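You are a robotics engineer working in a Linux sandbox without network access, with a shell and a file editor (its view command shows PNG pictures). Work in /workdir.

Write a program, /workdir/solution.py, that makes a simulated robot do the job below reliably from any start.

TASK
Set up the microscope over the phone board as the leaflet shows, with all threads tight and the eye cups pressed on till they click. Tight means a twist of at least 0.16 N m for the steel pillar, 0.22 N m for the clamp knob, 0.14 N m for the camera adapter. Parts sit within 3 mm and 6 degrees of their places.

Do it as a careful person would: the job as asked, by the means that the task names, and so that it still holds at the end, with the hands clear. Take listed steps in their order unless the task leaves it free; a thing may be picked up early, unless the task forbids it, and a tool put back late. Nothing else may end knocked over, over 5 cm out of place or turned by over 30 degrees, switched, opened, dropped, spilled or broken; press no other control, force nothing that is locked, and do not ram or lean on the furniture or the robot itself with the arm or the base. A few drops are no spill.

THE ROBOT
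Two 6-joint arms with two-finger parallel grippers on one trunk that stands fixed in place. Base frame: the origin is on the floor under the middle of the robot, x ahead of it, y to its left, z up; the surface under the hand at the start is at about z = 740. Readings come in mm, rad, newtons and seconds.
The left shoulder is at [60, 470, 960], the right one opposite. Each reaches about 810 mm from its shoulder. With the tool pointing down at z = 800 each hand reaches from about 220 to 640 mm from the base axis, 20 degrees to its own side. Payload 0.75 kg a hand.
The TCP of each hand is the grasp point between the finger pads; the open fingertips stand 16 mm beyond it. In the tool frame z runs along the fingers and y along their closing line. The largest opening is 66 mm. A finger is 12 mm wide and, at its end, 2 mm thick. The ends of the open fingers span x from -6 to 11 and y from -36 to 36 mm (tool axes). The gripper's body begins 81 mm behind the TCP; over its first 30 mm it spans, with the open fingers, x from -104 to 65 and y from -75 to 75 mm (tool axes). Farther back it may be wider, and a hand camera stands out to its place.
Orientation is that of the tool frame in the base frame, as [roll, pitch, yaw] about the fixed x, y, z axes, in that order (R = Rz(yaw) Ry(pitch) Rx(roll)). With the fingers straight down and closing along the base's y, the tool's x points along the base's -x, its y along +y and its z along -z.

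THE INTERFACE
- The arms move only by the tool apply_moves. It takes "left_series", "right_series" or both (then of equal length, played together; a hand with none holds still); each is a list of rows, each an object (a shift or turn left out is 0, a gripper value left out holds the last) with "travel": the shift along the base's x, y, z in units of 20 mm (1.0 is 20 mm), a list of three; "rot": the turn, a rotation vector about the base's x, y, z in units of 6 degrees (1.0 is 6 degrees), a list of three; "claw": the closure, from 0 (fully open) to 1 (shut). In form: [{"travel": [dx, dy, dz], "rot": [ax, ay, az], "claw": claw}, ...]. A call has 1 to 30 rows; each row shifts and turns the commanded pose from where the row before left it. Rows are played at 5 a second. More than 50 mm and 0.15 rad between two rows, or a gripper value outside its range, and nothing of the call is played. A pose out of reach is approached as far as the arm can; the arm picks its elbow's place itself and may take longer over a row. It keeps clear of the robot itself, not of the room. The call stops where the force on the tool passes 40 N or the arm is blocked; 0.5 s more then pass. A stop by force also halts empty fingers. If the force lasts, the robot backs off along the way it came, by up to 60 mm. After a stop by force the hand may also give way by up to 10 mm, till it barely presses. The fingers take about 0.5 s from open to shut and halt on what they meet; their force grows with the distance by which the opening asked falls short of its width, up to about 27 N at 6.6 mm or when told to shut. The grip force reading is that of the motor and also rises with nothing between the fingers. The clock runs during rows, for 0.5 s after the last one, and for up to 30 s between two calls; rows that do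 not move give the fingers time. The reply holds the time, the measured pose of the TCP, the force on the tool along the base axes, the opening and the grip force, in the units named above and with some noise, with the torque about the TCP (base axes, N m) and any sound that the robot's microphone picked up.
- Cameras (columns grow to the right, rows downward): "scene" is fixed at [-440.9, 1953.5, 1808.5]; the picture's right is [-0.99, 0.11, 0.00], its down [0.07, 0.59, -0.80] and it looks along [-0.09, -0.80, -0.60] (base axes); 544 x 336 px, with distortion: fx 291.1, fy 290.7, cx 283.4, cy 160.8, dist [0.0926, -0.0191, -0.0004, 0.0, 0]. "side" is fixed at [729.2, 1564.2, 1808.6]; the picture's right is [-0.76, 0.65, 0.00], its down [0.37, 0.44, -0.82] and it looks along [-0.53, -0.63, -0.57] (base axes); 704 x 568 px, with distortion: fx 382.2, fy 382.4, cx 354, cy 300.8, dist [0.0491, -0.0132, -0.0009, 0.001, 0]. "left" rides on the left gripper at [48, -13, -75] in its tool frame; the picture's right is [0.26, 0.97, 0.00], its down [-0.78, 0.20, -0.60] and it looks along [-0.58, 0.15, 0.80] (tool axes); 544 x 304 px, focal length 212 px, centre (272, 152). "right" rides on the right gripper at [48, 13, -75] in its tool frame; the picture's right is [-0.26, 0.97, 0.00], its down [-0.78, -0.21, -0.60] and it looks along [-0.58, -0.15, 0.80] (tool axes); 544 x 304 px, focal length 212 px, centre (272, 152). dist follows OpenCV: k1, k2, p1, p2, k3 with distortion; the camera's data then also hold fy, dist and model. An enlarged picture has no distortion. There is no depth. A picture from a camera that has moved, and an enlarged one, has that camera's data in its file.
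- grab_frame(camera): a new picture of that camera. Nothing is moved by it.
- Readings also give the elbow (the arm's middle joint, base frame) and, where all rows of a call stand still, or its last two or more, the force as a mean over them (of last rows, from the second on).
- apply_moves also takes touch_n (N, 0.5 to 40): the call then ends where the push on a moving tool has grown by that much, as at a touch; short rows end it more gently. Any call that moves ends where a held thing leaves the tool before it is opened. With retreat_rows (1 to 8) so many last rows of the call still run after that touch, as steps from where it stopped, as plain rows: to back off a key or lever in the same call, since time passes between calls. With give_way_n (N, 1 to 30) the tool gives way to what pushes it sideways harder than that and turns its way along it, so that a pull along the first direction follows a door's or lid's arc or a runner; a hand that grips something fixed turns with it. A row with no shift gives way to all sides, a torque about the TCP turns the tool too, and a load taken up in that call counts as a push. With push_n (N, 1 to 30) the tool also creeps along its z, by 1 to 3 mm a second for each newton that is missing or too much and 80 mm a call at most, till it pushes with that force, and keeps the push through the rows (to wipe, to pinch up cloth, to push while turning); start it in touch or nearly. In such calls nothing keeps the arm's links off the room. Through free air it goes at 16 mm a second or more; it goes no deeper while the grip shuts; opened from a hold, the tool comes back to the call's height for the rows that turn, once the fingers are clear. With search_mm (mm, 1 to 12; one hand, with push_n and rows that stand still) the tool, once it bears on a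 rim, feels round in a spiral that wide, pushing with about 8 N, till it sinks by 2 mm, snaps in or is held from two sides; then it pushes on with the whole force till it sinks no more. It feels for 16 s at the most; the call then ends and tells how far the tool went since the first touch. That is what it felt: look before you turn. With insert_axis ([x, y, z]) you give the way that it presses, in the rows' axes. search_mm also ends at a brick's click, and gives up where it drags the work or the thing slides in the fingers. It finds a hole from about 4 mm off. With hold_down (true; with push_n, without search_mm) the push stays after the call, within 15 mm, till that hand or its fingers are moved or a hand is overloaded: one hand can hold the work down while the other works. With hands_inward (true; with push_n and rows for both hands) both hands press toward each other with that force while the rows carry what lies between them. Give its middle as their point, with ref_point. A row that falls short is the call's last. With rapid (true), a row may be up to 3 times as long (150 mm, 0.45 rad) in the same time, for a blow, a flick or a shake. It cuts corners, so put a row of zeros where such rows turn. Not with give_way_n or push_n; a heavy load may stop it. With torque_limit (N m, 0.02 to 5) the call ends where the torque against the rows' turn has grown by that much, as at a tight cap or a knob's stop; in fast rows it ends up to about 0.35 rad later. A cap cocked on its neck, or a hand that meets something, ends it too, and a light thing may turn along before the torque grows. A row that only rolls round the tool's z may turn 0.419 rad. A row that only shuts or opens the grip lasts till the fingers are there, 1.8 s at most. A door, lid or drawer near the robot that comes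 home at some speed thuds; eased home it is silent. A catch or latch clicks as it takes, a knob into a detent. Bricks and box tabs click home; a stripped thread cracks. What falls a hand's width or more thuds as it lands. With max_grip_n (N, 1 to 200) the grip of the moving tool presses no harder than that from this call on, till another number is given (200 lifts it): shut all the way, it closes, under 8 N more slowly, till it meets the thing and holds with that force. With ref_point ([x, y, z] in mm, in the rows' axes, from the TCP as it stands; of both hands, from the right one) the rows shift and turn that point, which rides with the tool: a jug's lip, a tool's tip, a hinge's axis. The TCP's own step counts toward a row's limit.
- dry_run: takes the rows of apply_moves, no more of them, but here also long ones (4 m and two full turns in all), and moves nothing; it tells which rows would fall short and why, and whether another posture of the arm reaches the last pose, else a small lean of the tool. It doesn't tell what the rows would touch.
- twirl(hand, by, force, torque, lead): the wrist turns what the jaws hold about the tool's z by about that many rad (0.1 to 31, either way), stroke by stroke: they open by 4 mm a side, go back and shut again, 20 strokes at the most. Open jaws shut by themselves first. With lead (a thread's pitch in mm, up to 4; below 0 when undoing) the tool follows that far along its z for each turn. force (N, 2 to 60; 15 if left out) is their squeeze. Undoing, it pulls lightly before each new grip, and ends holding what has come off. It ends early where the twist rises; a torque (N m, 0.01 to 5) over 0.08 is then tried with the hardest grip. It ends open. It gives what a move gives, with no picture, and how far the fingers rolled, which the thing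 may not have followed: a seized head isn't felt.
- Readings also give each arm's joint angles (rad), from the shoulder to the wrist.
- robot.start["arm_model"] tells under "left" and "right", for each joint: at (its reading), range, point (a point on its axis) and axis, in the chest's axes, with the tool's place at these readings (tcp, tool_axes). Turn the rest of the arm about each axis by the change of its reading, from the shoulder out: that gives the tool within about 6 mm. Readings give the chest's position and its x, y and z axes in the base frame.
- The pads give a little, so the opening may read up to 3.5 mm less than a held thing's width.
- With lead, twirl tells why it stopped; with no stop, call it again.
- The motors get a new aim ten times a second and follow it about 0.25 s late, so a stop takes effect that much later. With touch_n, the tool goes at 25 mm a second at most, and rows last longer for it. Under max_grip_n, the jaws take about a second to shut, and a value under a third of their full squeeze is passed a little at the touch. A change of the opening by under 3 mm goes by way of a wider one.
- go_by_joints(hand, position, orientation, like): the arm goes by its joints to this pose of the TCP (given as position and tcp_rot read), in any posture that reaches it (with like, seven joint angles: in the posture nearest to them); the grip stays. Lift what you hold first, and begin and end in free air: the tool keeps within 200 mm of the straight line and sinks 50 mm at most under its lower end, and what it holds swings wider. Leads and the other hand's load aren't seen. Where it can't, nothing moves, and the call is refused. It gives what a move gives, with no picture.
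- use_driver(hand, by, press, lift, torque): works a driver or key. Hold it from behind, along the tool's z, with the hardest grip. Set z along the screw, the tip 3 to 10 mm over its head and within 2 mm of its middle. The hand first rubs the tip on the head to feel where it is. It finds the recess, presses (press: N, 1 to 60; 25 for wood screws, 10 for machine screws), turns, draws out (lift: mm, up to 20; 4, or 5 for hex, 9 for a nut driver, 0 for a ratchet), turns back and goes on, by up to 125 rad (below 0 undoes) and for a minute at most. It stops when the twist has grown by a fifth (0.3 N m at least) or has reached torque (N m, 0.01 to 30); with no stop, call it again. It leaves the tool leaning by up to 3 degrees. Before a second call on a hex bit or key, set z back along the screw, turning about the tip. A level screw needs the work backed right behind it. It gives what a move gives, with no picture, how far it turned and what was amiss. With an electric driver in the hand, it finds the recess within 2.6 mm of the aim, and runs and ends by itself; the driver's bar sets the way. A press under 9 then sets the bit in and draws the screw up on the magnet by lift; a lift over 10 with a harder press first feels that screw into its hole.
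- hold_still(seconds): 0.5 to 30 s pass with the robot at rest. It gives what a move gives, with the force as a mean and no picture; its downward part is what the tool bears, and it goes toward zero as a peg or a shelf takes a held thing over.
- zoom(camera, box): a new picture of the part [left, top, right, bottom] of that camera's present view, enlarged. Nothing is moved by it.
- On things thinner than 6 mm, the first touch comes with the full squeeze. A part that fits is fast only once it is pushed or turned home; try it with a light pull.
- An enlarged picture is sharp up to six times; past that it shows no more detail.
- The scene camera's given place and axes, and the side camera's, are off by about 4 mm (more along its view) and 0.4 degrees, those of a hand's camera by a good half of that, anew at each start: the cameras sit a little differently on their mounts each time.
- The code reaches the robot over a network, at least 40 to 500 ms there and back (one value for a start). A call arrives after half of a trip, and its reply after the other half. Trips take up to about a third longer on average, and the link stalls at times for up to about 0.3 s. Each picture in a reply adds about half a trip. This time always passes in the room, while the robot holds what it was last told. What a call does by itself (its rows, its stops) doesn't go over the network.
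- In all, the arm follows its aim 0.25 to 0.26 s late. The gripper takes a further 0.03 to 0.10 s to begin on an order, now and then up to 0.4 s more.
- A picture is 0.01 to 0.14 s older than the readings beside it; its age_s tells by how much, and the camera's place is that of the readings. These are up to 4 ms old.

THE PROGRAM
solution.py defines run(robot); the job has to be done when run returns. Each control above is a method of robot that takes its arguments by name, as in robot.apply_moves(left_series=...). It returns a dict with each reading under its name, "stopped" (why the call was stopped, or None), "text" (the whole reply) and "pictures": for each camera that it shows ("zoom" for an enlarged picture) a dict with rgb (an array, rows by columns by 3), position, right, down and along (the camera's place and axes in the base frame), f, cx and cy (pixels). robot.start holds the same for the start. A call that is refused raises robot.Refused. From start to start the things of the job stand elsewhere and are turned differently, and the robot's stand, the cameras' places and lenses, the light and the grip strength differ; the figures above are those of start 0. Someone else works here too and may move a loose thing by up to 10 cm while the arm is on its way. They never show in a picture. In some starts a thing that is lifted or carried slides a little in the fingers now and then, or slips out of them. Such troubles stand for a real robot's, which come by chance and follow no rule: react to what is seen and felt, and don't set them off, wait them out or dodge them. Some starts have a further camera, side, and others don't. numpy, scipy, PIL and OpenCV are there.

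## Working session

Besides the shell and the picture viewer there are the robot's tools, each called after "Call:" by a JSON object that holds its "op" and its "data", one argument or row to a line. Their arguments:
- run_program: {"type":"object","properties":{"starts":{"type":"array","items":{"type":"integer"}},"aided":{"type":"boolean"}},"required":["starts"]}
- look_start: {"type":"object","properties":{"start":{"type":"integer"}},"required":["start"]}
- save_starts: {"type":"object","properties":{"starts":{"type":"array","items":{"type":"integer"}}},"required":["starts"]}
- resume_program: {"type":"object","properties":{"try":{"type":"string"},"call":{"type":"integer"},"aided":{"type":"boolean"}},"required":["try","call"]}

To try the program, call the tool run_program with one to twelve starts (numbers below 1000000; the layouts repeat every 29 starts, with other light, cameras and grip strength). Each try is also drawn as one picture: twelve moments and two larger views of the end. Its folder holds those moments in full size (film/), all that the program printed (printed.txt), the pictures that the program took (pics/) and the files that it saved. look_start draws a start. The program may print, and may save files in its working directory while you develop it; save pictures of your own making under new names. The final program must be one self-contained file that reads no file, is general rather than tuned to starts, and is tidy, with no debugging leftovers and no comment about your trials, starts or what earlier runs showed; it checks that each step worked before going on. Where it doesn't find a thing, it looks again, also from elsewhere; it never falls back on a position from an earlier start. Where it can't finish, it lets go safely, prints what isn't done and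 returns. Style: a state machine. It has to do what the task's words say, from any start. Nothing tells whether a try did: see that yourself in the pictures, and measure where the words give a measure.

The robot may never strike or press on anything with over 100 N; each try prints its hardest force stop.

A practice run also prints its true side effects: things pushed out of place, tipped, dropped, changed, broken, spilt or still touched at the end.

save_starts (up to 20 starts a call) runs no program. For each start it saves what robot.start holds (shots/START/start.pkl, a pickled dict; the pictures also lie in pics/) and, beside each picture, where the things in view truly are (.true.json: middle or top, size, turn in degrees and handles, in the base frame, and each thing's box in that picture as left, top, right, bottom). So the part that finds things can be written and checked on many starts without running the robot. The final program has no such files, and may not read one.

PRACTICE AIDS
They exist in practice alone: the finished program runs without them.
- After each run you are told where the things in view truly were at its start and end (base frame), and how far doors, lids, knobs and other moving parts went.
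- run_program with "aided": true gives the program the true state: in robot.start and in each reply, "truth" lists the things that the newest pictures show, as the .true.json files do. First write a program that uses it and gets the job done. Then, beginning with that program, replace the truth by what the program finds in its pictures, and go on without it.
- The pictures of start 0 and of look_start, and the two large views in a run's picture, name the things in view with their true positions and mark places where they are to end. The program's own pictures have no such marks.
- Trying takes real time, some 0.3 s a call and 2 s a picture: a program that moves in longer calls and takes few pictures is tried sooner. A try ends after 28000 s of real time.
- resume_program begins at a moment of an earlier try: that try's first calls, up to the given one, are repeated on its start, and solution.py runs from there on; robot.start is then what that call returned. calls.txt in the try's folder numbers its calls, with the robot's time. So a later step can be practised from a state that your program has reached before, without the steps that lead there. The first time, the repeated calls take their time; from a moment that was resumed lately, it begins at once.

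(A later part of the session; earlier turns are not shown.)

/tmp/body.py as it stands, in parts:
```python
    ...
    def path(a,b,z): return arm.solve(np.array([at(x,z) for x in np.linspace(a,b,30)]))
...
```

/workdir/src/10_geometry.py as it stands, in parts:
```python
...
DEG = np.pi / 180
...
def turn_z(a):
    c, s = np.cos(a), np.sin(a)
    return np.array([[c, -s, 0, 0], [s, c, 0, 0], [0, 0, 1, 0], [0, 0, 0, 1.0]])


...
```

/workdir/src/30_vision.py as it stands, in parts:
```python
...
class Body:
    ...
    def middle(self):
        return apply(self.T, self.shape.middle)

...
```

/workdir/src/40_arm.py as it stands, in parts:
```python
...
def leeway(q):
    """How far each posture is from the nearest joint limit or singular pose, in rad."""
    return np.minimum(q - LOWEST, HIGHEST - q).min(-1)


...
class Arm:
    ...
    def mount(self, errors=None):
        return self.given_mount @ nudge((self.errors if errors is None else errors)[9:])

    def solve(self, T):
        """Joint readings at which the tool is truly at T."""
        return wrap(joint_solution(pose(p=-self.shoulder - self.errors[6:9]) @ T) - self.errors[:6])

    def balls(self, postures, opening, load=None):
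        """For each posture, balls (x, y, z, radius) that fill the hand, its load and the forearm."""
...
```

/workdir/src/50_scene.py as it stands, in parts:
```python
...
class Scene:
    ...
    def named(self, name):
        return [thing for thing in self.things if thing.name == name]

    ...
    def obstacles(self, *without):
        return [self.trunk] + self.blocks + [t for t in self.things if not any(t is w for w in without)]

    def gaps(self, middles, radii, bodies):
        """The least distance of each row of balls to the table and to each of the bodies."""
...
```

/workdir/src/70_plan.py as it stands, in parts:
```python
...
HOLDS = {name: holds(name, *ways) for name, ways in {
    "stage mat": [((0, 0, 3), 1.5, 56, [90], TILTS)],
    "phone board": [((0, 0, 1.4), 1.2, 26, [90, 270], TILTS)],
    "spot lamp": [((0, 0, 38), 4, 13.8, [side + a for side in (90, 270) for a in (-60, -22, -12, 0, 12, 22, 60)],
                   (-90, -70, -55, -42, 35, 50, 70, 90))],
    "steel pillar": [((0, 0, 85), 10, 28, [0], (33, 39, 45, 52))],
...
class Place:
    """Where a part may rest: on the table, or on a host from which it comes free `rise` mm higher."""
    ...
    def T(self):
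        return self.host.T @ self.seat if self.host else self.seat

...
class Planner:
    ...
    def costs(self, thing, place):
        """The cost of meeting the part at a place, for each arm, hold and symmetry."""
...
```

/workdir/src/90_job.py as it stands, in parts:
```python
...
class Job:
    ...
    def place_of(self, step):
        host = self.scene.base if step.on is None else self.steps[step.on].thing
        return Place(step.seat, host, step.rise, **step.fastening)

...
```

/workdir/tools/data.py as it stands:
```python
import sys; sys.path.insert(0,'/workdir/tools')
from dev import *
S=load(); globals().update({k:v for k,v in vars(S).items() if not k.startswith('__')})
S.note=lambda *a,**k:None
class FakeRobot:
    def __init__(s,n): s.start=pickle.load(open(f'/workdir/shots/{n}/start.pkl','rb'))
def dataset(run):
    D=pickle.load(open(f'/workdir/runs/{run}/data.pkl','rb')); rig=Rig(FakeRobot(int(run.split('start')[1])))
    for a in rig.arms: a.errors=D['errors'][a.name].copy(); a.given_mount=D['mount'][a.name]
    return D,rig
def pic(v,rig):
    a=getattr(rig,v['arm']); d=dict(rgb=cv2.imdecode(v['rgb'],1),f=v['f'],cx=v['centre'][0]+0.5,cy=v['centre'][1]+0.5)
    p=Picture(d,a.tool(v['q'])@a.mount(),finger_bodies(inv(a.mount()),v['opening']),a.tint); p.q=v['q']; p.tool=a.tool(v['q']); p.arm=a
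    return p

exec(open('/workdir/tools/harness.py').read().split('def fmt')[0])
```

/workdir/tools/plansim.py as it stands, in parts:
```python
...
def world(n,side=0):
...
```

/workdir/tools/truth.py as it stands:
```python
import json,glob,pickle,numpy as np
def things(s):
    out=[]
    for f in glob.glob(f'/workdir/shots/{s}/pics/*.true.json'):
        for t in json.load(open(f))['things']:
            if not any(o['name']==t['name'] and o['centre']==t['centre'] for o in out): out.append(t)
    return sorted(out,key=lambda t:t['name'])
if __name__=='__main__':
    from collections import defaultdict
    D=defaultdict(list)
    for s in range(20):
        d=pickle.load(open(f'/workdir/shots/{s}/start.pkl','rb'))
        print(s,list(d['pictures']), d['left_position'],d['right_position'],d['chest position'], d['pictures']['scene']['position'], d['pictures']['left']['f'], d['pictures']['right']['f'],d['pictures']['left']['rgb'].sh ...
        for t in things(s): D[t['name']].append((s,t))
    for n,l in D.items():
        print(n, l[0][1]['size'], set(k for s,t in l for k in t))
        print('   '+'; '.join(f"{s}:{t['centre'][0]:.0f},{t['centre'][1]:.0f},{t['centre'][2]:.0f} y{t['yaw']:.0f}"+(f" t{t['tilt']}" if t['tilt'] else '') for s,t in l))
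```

```bash
cd /workdir && cat > /tmp/d1.py <<'EOF'
import sys; sys.path.insert(0,'/workdir/tools')
from plansim import *
job=world(13); sc=job.scene; arm=job.rig.right
for k in range(4):
    st=job.steps[k]; st.thing=[t for t in sc.named(st.name) if not t.host][0]; sc.mount(st.thing,job.place_of(st).host,st.seat)
P=job.place_of(job.steps[4]); th=sc.named('steel pillar')[0]
for h in HOLDS['steel pillar']:
    A=np.arange(140,300,10)
    q=arm.solve(np.array([P.T@turn_z(a*DEG)@h.T for a in A-180.]))
    g=sc.gaps(*arm.balls(q,h.opening),sc.obstacles(th))
    print(h.tilt,'lee',leeway(q)); print('   gap',g.min(0).round())
# pickability at the start
for n in range(20):
    job=world(n); print(n,[(t.name,t.middle[:2].astype(int).tolist(),round(c,1)) for t in job.scene.things if t.name in HOLDS for c in [float(job.planner.costs(t,Place(t.T)).min())] if c>5])
EOF
python3 /tmp/d1.py
```

```text
33 lee [-0.22 -0.22 -0.22 -0.05  0.16  0.23  0.27  0.3   0.3   0.29  0.25  0.19  0.09 -0.22 -0.22 -0.22]
   gap [20. 35. 38. 42. 50. 50. 49. 40. 34. 33. 37. 45. 43. 33. 31. 27.]
39 lee [-0.22 -0.22 -0.22  0.11  0.22  0.29  0.33  0.31  0.3   0.34  0.31  0.25  0.17 -0.03 -0.22 -0.22]
   gap [21. 26. 27. 33. 43. 50. 40. 31. 24. 23. 28. 38. 42. 25. 23. 21.]
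45 lee [-0.22 -0.22 -0.11  0.15  0.25  0.32  0.25  0.13  0.11  0.19  0.33  0.29  0.2   0.07 -0.22 -0.22]
   gap [19. 16. 16. 25. 35. 42. 31. 21. 13. 12. 19. 31. 41. 24. 16. 17.]
52 lee [-0.22 -0.22  0.    0.17  0.27  0.32  0.13 -0.04 -0.1   0.05  0.24  0.31  0.22  0.1  -0.22 -0.22]
   gap [10.  5.  5. 15. 26. 34. 21. 11.  2.  0. 10. 23. 39. 23. 11. 15.]
0 [('red collar', [662, 104], inf)]
1 [('red collar', [627, -41], 6.1)]
2 []
3 [('brass washer', [675, -191], inf), ('focus arm', [624, 142], inf), ('steel pillar', [686, 3], inf)]
4 [('spot lamp', [699, -376], 6.4)]
5 [('eyepiece', [683, -112], inf), ('focus arm', [630, 198], inf)]
6 [('focus arm', [619, 110], inf)]
7 [('red collar', [663, -86], inf)]
8 []
9 []
10 [('brass washer', [618, -63], inf)]
11 [('brass washer', [631, 123], inf)]
12 []
13 [('red collar', [673, -97], inf)]
14 []
15 [('brass washer', [638, 59], inf)]
16 [('eyepiece', [614, -245], inf)]
17 []
18 []
19 [('focus arm', [636, 183], inf)]
```

```bash
cd /workdir; wc -l src/*; ls tools
```

```text
   114 src/10_geometry.py
   251 src/20_shape.py
   154 src/25_parts.py
   379 src/30_vision.py
   255 src/40_arm.py
   128 src/50_scene.py
    82 src/55_calibration.py
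   188 src/60_survey.py
   183 src/70_plan.py
   350 src/80_skills.py
   211 src/90_job.py
  2295 total
aim.py
body_a.py
body_collect.py
body_r.py
body_x1.py
body_x2.py
cal.pkl
calfit.py
calls.py
close.pkl
data.py
dev.py
ed.py
fake.py
fitbase.py
fm.py
harness.py
kin.py
lib0.py
models.py
mont.py
new.sh
plansim.py
refit.py
res.sh
shapefit.py
stitch.py
sv.py
topview.py
track.py
truth.py
xlib.py
zm.py
```

```bash
cd /workdir; cat src/10_geometry.py src/20_shape.py src/25_parts.py
```

```text
import functools
import itertools

import cv2
import numpy as np
from scipy.linalg import block_diag
from scipy.spatial import ConvexHull
from scipy.spatial.transform import Rotation

# --------------------------------------------------------------------------
# Poses (4 x 4, mm) and small pose changes (shift, rotation vector)
# --------------------------------------------------------------------------

DEG = np.pi / 180
EYE = np.eye(4)
UP = np.array([0.0, 0.0, 1.0])
TABLE = 740.0


def unit(v):
    v = np.asarray(v, float)
    return v / np.maximum(np.linalg.norm(v, axis=-1, keepdims=True), 1e-12)


def norm(v):
    return float(np.linalg.norm(v))


def wrap(angle):
    return (angle + np.pi) % (2 * np.pi) - np.pi


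def rotation(vector):
    return cv2.Rodrigues(np.asarray(vector, float))[0]


def rotvec(R):
    return Rotation.from_matrix(R).as_rotvec()


def pose(R=None, p=(0, 0, 0)):
    T = np.eye(4)
    if R is not None:
        T[:3, :3] = R
    T[:3, 3] = p
    return T


def shift(x, y, z):
    return pose(p=(x, y, z))


def turn_x(a):
    c, s = np.cos(a), np.sin(a)
    return np.array([[1, 0, 0, 0], [0, c, -s, 0], [0, s, c, 0], [0, 0, 0, 1.0]])


def turn_y(a):
    c, s = np.cos(a), np.sin(a)
    return np.array([[c, 0, s, 0], [0, 1, 0, 0], [-s, 0, c, 0], [0, 0, 0, 1.0]])


def turn_z(a):
    c, s = np.cos(a), np.sin(a)
    return np.array([[c, -s, 0, 0], [s, c, 0, 0], [0, 0, 1, 0], [0, 0, 0, 1.0]])


def inv(T):
    return pose(T[:3, :3].T, -T[:3, :3].T @ T[:3, 3])


def apply(T, points):
    return np.asarray(points, float) @ T[:3, :3].T + T[:3, 3]


def nudge(delta):
    return pose(rotation(delta[3:]), delta[:3])


def nudges(deltas):
    T = np.tile(EYE, (len(deltas), 1, 1))
    T[:, :3, :3], T[:, :3, 3] = Rotation.from_rotvec(deltas[:, 3:]).as_matrix(), deltas[:, :3]
    return T


def offset(A, B):
    """The small change that takes A to B, in A's own axes."""
    D = inv(A) @ B
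    return np.r_[D[:3, 3], rotvec(D[:3, :3])]


def adjoint(T):
    """Carries a small change from T's own axes to its parent's."""
    R, (x, y, z) = T[:3, :3], T[:3, 3]
    cross = np.array([[0, -z, y], [z, 0, -x], [-y, x, 0]])
    return np.block([[R, cross @ R], [np.zeros((3, 3)), R]])


def between(A, B, t):
    return pose(rotation(t * rotvec(B[:3, :3] @ A[:3, :3].T)) @ A[:3, :3],
                A[:3, 3] + t * (B[:3, 3] - A[:3, 3]))


def angle_between(a, b):
    return float(np.arccos(np.clip(unit(a) @ unit(b), -1, 1)))


def heading(T):
    return float(np.arctan2(T[1, 0], T[0, 0]))


def spread(across, along, tilt, spin):
    """Covariance of a pose: mm across and along its z, degrees of tilt and spin."""
    return np.diag(np.array([across, across, along, tilt * DEG, tilt * DEG, spin * DEG]) ** 2)


# --------------------------------------------------------------------------
# Shapes: edges for the camera fits, solids for hiding and collision tests,
# and coloured surface points for telling the parts apart
# --------------------------------------------------------------------------

SHARP, ROUNDED, AXIS, HOLLOW = range(4)
BLACK, WHITE, METAL, RED, YELLOW, CYAN, BLUE, GREEN, GREY = range(9)


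class Solid:
    """A convex body given by its planes, or a tube round its frame's z."""

    def __init__(self, frame, planes=None, corners=None, tube=None, skin=0.25):
        self.to_local, self.planes, self.tube, self.skin = inv(frame), planes, tube, skin
        if tube:
            radius, _, low, high = tube
            corners = [(radius, 0, low), (-radius, 0, high)]
        corners = apply(frame, corners)
        self.middle = (corners.min(0) + corners.max(0)) / 2
        self.size = np.linalg.norm(corners - self.middle, axis=1).max()

    def distance(self, points):
        p = apply(self.to_local, points)
        if self.planes is not None:
            d = p @ self.planes[:, :3].T - self.planes[:, 3]
            if len(self.planes) == 6:
                return np.linalg.norm(np.maximum(d, 0), axis=-1) + np.minimum(d.max(-1), 0)
            return d.max(-1)
        radius, bore, low, high = self.tube
        r = np.hypot(p[..., 0], p[..., 1])
        a = np.maximum(r - radius, bore - r) if bore else r - radius
        b = np.maximum(low - p[..., 2], p[..., 2] - high)
        return np.hypot(np.maximum(a, 0), np.maximum(b, 0)) + np.minimum(np.maximum(a, b), 0)

    def hides(self, eye, points, margin):
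        """Which lines of sight pass through this solid grown by the margin."""
        grow = margin - self.skin
        o = apply(self.to_local, eye)
        d = apply(self.to_local, points) - o
        if self.planes is not None:
            planes = self.planes
        else:
            planes = np.array([[0, 0, 1, self.tube[3]], [0, 0, -1, -self.tube[2]]], float)
        rate = d @ planes[:, :3].T
        rate = np.where(np.abs(rate) < 1e-9, 1e-9, rate)
        t = (planes[:, 3] + grow - planes[:, :3] @ o) / rate
        first = np.maximum(np.where(rate < 0, t, 0).max(1), 0)
        last = np.minimum(np.where(rate > 0, t, 1).min(1), 1 - max(grow, 0) * 2 / np.linalg.norm(d, axis=1))
        if self.tube is None:
            return first < last
        a = np.maximum(d[:, 0] ** 2 + d[:, 1] ** 2, 1e-9)
        mid = -(d[:, :2] @ o[:2]) / a
        miss = o[:2] @ o[:2] - a * mid ** 2
        half = np.sqrt(np.maximum((self.tube[0] + grow) ** 2 - miss, 0) / a)
        first, last = np.maximum(first, mid - half), np.minimum(last, mid + half)
        if not self.tube[1]:
            return first < last
        half = np.sqrt(np.maximum((self.tube[1] - grow) ** 2 - miss, 0) / a)
        return (first < last) & ((first < mid - half) | (last > mid + half))


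class Shape:
    def __init__(self, step=1.5):
        self.step, self.solids, self._edges, self._skin = step, [], [], []

    def edge(self, frame, points, tangent, n1, n2, radius, kind, weight):
        points = np.atleast_2d(points)
        if weight:
            ones = np.ones((len(points), 1))
            vectors = [(v * ones) @ frame[:3, :3].T for v in (tangent, n1, n2)]
            self._edges.append(np.hstack([apply(frame, points), *vectors,
                                          np.reshape(radius, (-1, 1)) * ones, kind * ones, weight * ones]))

    def paint(self, frame, points, normal, colour, area):
        points = np.atleast_2d(points)
        ones = np.ones((len(points), 1))
        self._skin.append(np.hstack([apply(frame, points), (normal * ones) @ frame[:3, :3].T, colour * ones,
                                     area / len(points) * ones]))

    def stations(self, length, step=None, inset=0.0):
        count = max(1, int(round(length / (step or self.step) + 0.237)))
        return (inset + (np.arange(count) + 0.5) / count * (1 - 2 * inset))[:, None]

    def circle(self, radius, step=None):
        count = 4 * max(2, int(round(radius * 1.57 / (step or self.step) + 0.237)))
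        a = (np.arange(count) + 0.5) * 2 * np.pi / count
        return np.c_[np.cos(a), np.sin(a), 0 * a]

    def line(self, frame, a, b, n1, n2, radius=0.0, kind=SHARP, weight=1.0):
        a, b = np.asarray(a, float), np.asarray(b, float)
        self.edge(frame, a + (b - a) * self.stations(norm(b - a), inset=0.04), unit(b - a),
                  unit(n1), unit(n2), radius, kind, weight)

    def lathe(self, steps, frame=EYE, bore=0.0, floor=None, weight=1.0, foot=0.4):
        """A turned body from (radius, low, high, colour, low fillet, high fillet) steps."""
        steps = [tuple(s) + (0.0,) * (6 - len(s)) for s in steps]
        for i, (r, low, high, colour, *fillets) in enumerate(steps):
            below = steps[i - 1][0] if i else 0.0
            above = steps[i + 1][0] if i + 1 < len(steps) else 0.0
            for z, sign, other, f in ((low, -1, below, fillets[0]), (high, 1, above, fillets[1])):
                out = self.circle(r)
                along = np.cross(UP, out)
                if other < r:
                    w = weight * (foot if i == 0 and sign < 0 else 1)
                    self.edge(frame, out * (r - f) + UP * (z - sign * f), along, out, sign * UP, f,
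                              ROUNDED if f else SHARP, w)
                    inner = max(other, bore)
                    rings = inner + self.stations(r - inner, 4.0)[:, 0] * (r - inner)
                    for ring in rings:
                        self.paint(frame, self.circle(ring, 4.0) * ring + UP * z, sign * UP, colour,
                                   2 * np.pi * ring * (r - inner) / len(rings))
                elif other == r and sign > 0:
                    self.edge(frame, out * r + UP * z, along, out, out, 0, SHARP, weight)
                elif other > r and colour != steps[i + sign][3]:
                    self.edge(frame, out * r + UP * z, along, out, -sign * UP, 0, HOLLOW, weight * 0.5)
            if high - low - sum(fillets) > 1.4:
                self.line(frame, UP * (low + fillets[0]), UP * (high - fillets[1]), UP, UP, r, AXIS, weight)
            out, levels = self.circle(r, 4.0), low + self.stations(high - low, 4.0)[:, 0] * (high - low)
            for z in levels:
                band = 2 * np.pi * (high - low) / len(levels)
                self.paint(frame, out * r + UP * z, out, colour, band * r)
                if bore and z > max(steps[-1][2] - 1.5 * bore, -np.inf if floor is None else floor):
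                    self.paint(frame, out * bore + UP * z, -out, colour, band * bore)
            skin = 0.25 + 0.3 * max(fillets)
            if bore and floor is not None and low < floor:
                self.solids.append(Solid(frame, tube=(r, 0, low, min(floor, high)), skin=skin))
                low = floor
            if low < high:
                self.solids.append(Solid(frame, tube=(r, bore, low, high), skin=skin))
        if bore:
            out = self.circle(bore)
            along = np.cross(UP, out)
            self.edge(frame, out * bore + UP * steps[-1][2], along, -out, UP, 0, SHARP, weight)
            if floor is None:
                self.edge(frame, out * bore + UP * steps[0][1], along, -out, -UP, 0, SHARP, weight * foot)
        return self

    def mark(self, frame, radius, z, colour=None, weight=1.0):
        """A round patch of another colour on a flat face."""
        out = self.circle(radius)
        self.edge(frame, out * radius + UP * z, np.cross(UP, out), UP, UP, 0, SHARP, weight)
        if colour is not None:
            for rows in self._skin:
                local = apply(inv(frame), rows[:, :3])
                rows[(np.hypot(local[:, 0], local[:, 1]) < radius) & (abs(local[:, 2] - z) < 0.1), 6] = colour
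        return self

    def box(self, low, high, colour, frame=EYE, corner=0.0, fillet=0.0, weight=1.0, foot=0.4, hidden=()):
        """A block whose upright edges are rounded by `corner`, the others by `fillet`."""
        low, high = np.array(low, float), np.array(high, float)
        middle, half = (low + high) / 2, (high - low) / 2
        frame = frame @ pose(p=middle)
        corner = max(corner, fillet)
        kind = ROUNDED if fillet else SHARP
        planes = [np.r_[s * np.eye(3)[k], half[k]] for k in range(3) for s in (1, -1)]
        for side in range(4):
            T = frame @ turn_z(side * np.pi / 2)
            a, b, c = half[side % 2], half[1 - side % 2], half[2]
            for sign, w in ((1, weight), (-1, weight * foot)):
                z = sign * (c - fillet)
                if side not in hidden:
                    self.line(T, (a - fillet, corner - b, z), (a - fillet, b - corner, z), (1, 0, 0), sign * UP,
                              fillet, kind, w)
                if corner > 2.5:
                    out = self.circle(corner)
                    out = out[:len(out) // 4]
                    self.edge(T, out * (corner - fillet) + (a - corner, b - corner, z), np.cross(UP, out), out,
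                              sign * UP, fillet, kind, w)
            if c - fillet > 1.6 and side not in hidden and (side + 1) % 4 not in hidden:
                self.line(T, (a - corner, b - corner, fillet - c), (a - corner, b - corner, c - fillet),
                          (1, 0, 0), (0, 1, 0), corner, ROUNDED if corner else SHARP, weight)
            if corner > 1:
                n = turn_z((side + 0.5) * np.pi / 2)[:3, 0]
                planes.append(np.r_[n, (a + b - 2 * corner) * 0.7071 + corner * 0.93])
        gap = max(4.0, half.max() / 10)
        for k, sign in itertools.product(range(3), (1, -1)):
            axes = [[sign * half[k]] if j == k else (self.stations(2 * half[j], gap)[:, 0] * 2 - 1) * half[j]
                    for j in range(3)]
            self.paint(frame, list(itertools.product(*axes)), sign * np.eye(3)[k], colour,
                       4 * half.prod() / half[k])
        self.solids.append(Solid(frame, np.array(planes), [-half, half], skin=0.25 + 0.3 * fillet))
        return self

    def hull(self, corners, colour, frame=EYE, fillet=0.0, weight=0.0):
        """The convex body round some corners, grown by `fillet`."""
        corners = np.asarray(corners, float)
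        equations = ConvexHull(corners).equations * (1, 1, 1, -1)
        planes = equations[np.sort(np.unique(equations.round(4) + 0.0, axis=0, return_index=True)[1])]
        touching = abs(planes[:, :3] @ corners.T - planes[:, 3:]) < 0.01
        for i, j in itertools.combinations(range(len(corners)), 2):
            faces = planes[touching[:, i] & touching[:, j], :3]
            if weight and len(faces) == 2:
                self.line(frame, corners[i], corners[j], *faces, fillet, ROUNDED if fillet else SHARP, weight)
        for plane, face in zip(planes, touching):
            middle = corners[face].mean(0)
            points = np.vstack([middle, (2 * corners[face] + middle) / 3, (corners[face] + 2 * middle) / 3])
            area = ConvexHull(np.vstack([corners[face], corners[face] + plane[:3]])).volume
            self.paint(frame, points + fillet * plane[:3], plane[:3], colour, area)
        planes = np.vstack([planes, planes[:1]]) if len(planes) == 6 else planes
        self.solids.append(Solid(frame, planes + (0, 0, 0, fillet), corners, skin=0.25 + 0.5 * fillet))
        self.solids[-1].size += 2 * fillet
        return self

    def done(self):
        self.edges = np.vstack(self._edges) if self._edges else np.zeros((0, 15))
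        skin = np.vstack(self._skin)
        lifted = skin[:, :3] + 0.4 * skin[:, 3:6]
        self.skin = skin[self.distance(lifted) > 0]
        areas = np.cumsum(self.skin[:, 7])
        self.patches = self.skin[np.searchsorted(areas, (np.arange(200) + 0.5) / 200 * areas[-1])]
        self.patches[:, 7] = areas[-1] / 200
        self.low, self.high = skin[:, :3].min(0), skin[:, :3].max(0)
        self.middle = (self.low + self.high) / 2
        self.size = np.linalg.norm(skin[:, :3] - self.middle, axis=1).max() + 2
        return self

    def distance(self, points):
        return np.min([s.distance(points) for s in self.solids], axis=0)

    def hides(self, eye, points, margin=0.0):
        hidden = np.zeros(len(points), bool)
        rays = unit(points - eye)
        for s in self.solids:
            to = s.middle - eye
            near = ~hidden & (to @ to - (rays @ to) ** 2 < (s.size + margin) ** 2)
            if near.any():
                hidden[near] = s.hides(eye, points[near], margin)
        return hidden

    def outline(self, eye):
        """Points, tangents and weights of the edges that face an eye (all in the shape's axes),
        and the way that each leads out of the body's silhouette (zero on inner edges)."""
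        axis = self.edges[self.edges[:, 13] == AXIS]
        flipped = axis * np.r_[1, 1, 1, -1, -1, -1, np.ones(9)]
        rows = np.vstack([self.edges, flipped])
        p, t, n1, n2, radius, kind = rows[:, :3], rows[:, 3:6], rows[:, 6:9], rows[:, 9:12], rows[:, 12], rows[:, 13]
        view = p - eye
        flat = view - t * (view * t).sum(1, keepdims=True)
        reach = np.linalg.norm(flat, axis=1)
        side = unit(np.cross(t, flat))
        side *= np.where((kind != AXIS) & ((side * (n1 + n2)).sum(1) < 0), -1, 1)[:, None]
        sine = np.minimum(radius / np.maximum(reach, 1e-6), 0.99)[:, None]
        points = p + radius[:, None] * (side * np.sqrt(1 - sine ** 2) - unit(flat) * sine)
        view = unit(points - eye)
        f1, f2 = -(view * n1).sum(1), -(view * n2).sum(1)
        rim = (kind == AXIS) | ((f1 * f2 < 0) & (kind != HOLLOW))
        crease = (np.minimum(f1, f2) > 0.06) & ((kind == SHARP) | (kind == HOLLOW))
        keep = (rim | crease) & (reach > 0.25 * np.linalg.norm(p - eye, axis=1))
        return points[keep], t[keep], rows[keep, 14], (side * rim[:, None])[keep], np.flatnonzero(keep)


# --------------------------------------------------------------------------
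# The kit. Each part's frame is at the foot of its axis, turned as the
# leaflet shows it built in, with the operator toward -x.
# --------------------------------------------------------------------------

PLATE, STAGE_X, STUD_X, SOCKET_Y = 18.0, -15.0, 75.0, 66.0
RING_X, PORT_X = -90.0, 12.4
TUBES = [shift(-42.6, y, 119.4) @ turn_y(-35 * DEG) for y in (31.2, -31.2)]
LAMP_HEAD = shift(0, 0, 69.3) @ turn_y(125 * DEG)


def add_rims(shape, frame, x, y, width, height, length, colour, weight):
    for side in (frame, frame @ turn_z(np.pi)):
        shape.box((-x - width, y, 0), (x + width, y + width, height), colour, side, weight=weight, foot=1)
        for edge in (-x - width, x):
            shape.box((edge, y - length, 0), (edge + width, y, height), colour, side, weight=weight, foot=1,
                      hidden=(1,))


def add_socket(shape, frame, outer, inner, height, colour):
    shape.box((-outer, -outer, 0), (outer, outer, height), colour, frame, foot=1)
    shape.solids.pop()
    for side in range(4):
        T = frame @ turn_z(side * np.pi / 2)
        shape.hull(list(itertools.product((inner, outer), (-outer, outer), (0, height))), colour, T)


def base_shape():
    s = Shape(2.0).box((-107.5, -85, 0), (107.5, 85, PLATE), WHITE, corner=14, fillet=2, foot=0.2)
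    add_rims(s, shift(STAGE_X, 0, PLATE), 28.7, 44.8, 3.0, 3.0, 22.6, BLACK, 0.6)
    for y in (SOCKET_Y, -SOCKET_Y):
        add_socket(s, shift(STAGE_X, y, PLATE), 9.1, 5.2, 16.0, BLACK)
    return s.lathe([(5, PLATE, PLATE + 11.7, METAL, 0, 1), (3.9, PLATE + 11.7, PLATE + 14.2, METAL)], shift(STUD_X, 0, 0), weight=0.5)


def mat_shape():
    s = Shape().box((-28, -44, 0), (28, 44, 8), CYAN, corner=3.8, fillet=0.6, foot=0.6)
    add_rims(s, shift(0, 0, 8), 13.6, 29.6, 2.0, 1.2, 13, CYAN, 0.15)
    return s


def board_shape():
    s = Shape(1.2).box((-13, -29, 0), (13, 29, 3.2), GREEN, corner=1.5, foot=0.8)
    s.box((-11, 3.1, 3.2), (11, 25.3, 4.6), METAL, foot=1)
    return s.box((-6, -14, 3.2), (6, -2, 4.2), BLACK, weight=0.6)


def lamp_shape():
    s = Shape(1.0).box((-5, -5, 0), (5, 5, 19.3), METAL, fillet=0.2, foot=1)
    s.lathe([(6.9, 19.3, 67, BLACK)], foot=1).lathe([(10, -8.7, 17.4, BLACK, 4.5, 0.5)], LAMP_HEAD, foot=1)
    return s.mark(LAMP_HEAD, 8.5, 17.4, WHITE)


def arm_shape():
    s = Shape().lathe([(18, 0, 40, WHITE)], bore=10.2).lathe([(33.1, 0, 18, WHITE)], shift(RING_X, 0, 0), bore=25.1)
    s.box((-56, -16, 0), (-13, 16, 38), WHITE, fillet=2, weight=0.6)
    s.box((-64, -12, 0), (-55, 12, 17.9), WHITE, weight=0)
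    for side in (1, -1):
        s.lathe([(15, 20, 34.7, BLACK, 1, 1)], shift(-37, 0, 20) @ turn_x(side * np.pi / 2), foot=1)
    return s


def head_shape():
    s = Shape().lathe([(24.8, 0, 44, BLACK, 2, 0), (29, 44, 52, WHITE)])
    s.hull([(x, side * y, z) for side in (1, -1) for x, y, z in (
        (26.5, 24, 55), (26.5, 24, 92.4), (-10, 24, 92.4), (-10, 24, 55), (-19.6, 14, 55), (-19.6, 14, 92.4))],
        WHITE, fillet=3.6, weight=0.3)
    s.lathe([(12.9, 96, 110, BLACK), (5.1, 110, 118.2, METAL, 0, 1)], shift(PORT_X, 0, 0))
    for tube in TUBES:
        s.lathe([(16, -59.5, -23.8, WHITE, 2, 0), (14.45, -23.8, 0, BLACK)], tube, bore=11.8, floor=-23)
    return s


def holder_shape():
    s = Shape(2.0).box((-20, -50, 0), (20, 50, 4), GREY, fillet=0.5)
    for y in (30, -30):
        add_socket(s, shift(0, y, 4), 9, 5.4, 14, GREY)
    return s


def leaflet_shape():
    return Shape(6.0).box((0, -210, 0), (4, 210, 297), WHITE, turn_y(27.5 * DEG), foot=1)


SHAPES = {name: shape.done() for name, shape in {
    "base": base_shape(),
    "stage mat": mat_shape(),
    "phone board": board_shape(),
    "spot lamp": lamp_shape(),
    "steel pillar": Shape().lathe([(20, 0, 8, METAL), (14, 8, 95.3, METAL), (9.95, 95.3, 158, METAL, 0, 1),
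                                   (3.8, 158, 173, METAL, 0, 1)]),
    "red collar": Shape(1.2).lathe([(18, 0, 25, RED)], bore=10.3),
    "focus arm": arm_shape(),
    "brass washer": Shape(1.2).lathe([(16, 0, 5, YELLOW)], bore=4.4),
    "clamp knob": Shape(1.2).lathe([(9.8, 0, 10.2, BLACK), (19.8, 10.2, 22, BLACK, 1.3, 1.3)]),
    "microscope head": head_shape(),
    "camera adapter": Shape(1.2).lathe([(15, 0, 34, METAL)], bore=11.8, floor=14),
    "blue camera": Shape(1.2).lathe([(11.6, 0, 19, METAL, 2.5), (19, 19, 54, BLUE, 2, 2)]).mark(EYE, 14, 54, BLACK),
    "eyepiece": Shape(1.2).lathe([(11.6, 0, 21.5, METAL, 2.7), (15, 21.5, 35.7, BLACK, 1), (15, 35.7, 37.9, WHITE),
                                  (15, 37.9, 44, BLACK, 0, 0.5), (12.9, 44, 50, BLACK, 0, 1)]).mark(EYE, 9, 50, BLUE),
    "eye cup": Shape(1.2).lathe([(16.55, 0, 9, BLACK), (18, 9, 16, BLACK)], bore=13.25),
    "board rest": Shape(2.0).box((-30, -40, 0), (30, 40, 5.2), WHITE, corner=6, fillet=0.7).box(
        (-7, -20, 5.2), (7, 20, 12), BLACK, weight=0.5),
    "lamp holder": holder_shape(),
    "leaflet": leaflet_shape(),
}.items()}
WEIGHTS = {"steel pillar": 7.5, "focus arm": 2.0, "microscope head": 4.0, "blue camera": 0.8}


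# --------------------------------------------------------------------------
# The gripper, in the tool frame
# --------------------------------------------------------------------------

OPEN, TIP = 66.0, 16.0
FINGER_SECTIONS = [(TIP, -1.3, 8.6, 0, 1.3), (-16, -12.3, 14.9, 2.8, 15.9), (-42, -21, 21, 5.1, 24),
                   (-48, -21, 29, 6, 23), (-58, -21, 29.5, 7, 23), (-81, -21, 22, 8, 21)]


def finger_shape(side):
    """The +y or -y finger when shut, from its cross-sections (z, x from, x to, y from, y to).
    Only the three edges of its end that a camera sees against the table are kept."""
    s = Shape(1.0)
    for sections, weight in ((FINGER_SECTIONS[:2], 1), (FINGER_SECTIONS[1:3], 0), (FINGER_SECTIONS[2:], 0)):
        s.hull([(x, side * y, z) for z, *spans in sections for x in spans[:2] for y in spans[2:]], BLACK, weight=weight)
    edges = s.done().edges
    x, y, z = ((edges[:, 6:9] + edges[:, 9:12]) * (1, side, 1)).T
    s.edges = edges[(edges[:, 2] > -15.5) & (((y < -0.5) & ((z > 0.7) | (x < -0.5))) | ((y > 0.5) & (x > 0.5)))]
    return s


FINGERS = {side: finger_shape(side) for side in (1, -1)}


def finger_bodies(tool, opening):
    return [Body(shape, tool @ shift(0, side * opening / 2, 0), margin=1.0) for side, shape in FINGERS.items()]


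def finger_balls():
    """Balls (x, y, z, radius) that fill the +y finger when shut."""
    balls, sections = [], np.array(FINGER_SECTIONS[::-1])
    for z in (14.8, 11.5, 7, 1, -6, -14, -24, -36, -50, -68):
        low, high, inner, outer = (np.interp(z, sections[:, 0], column) for column in sections.T[1:])
        radius = (outer - inner) / 2 + 0.2
        count = max(2, int((high - low) / (2 * radius + 2) + 0.8))
        balls += [(x, inner + radius, z, radius) for x in np.linspace(low + 0.8 * radius, high - 0.8 * radius, count)]
    return np.array(balls)


FINGER_BALLS = finger_balls()
PALM_BALLS = np.array([(x, y, -96, 21) for x in (-10, 12) for y in np.linspace(-60, 60, 7)]
                      + [(0, 0, -125, 33), (0, 0, -160, 37), (-45, 0, -135, 25), (-80, 0, -122, 33)], float)
FOREARM_BALLS = np.array([(0, 0, z, 45) for z in np.linspace(0, 300, 7)])
```

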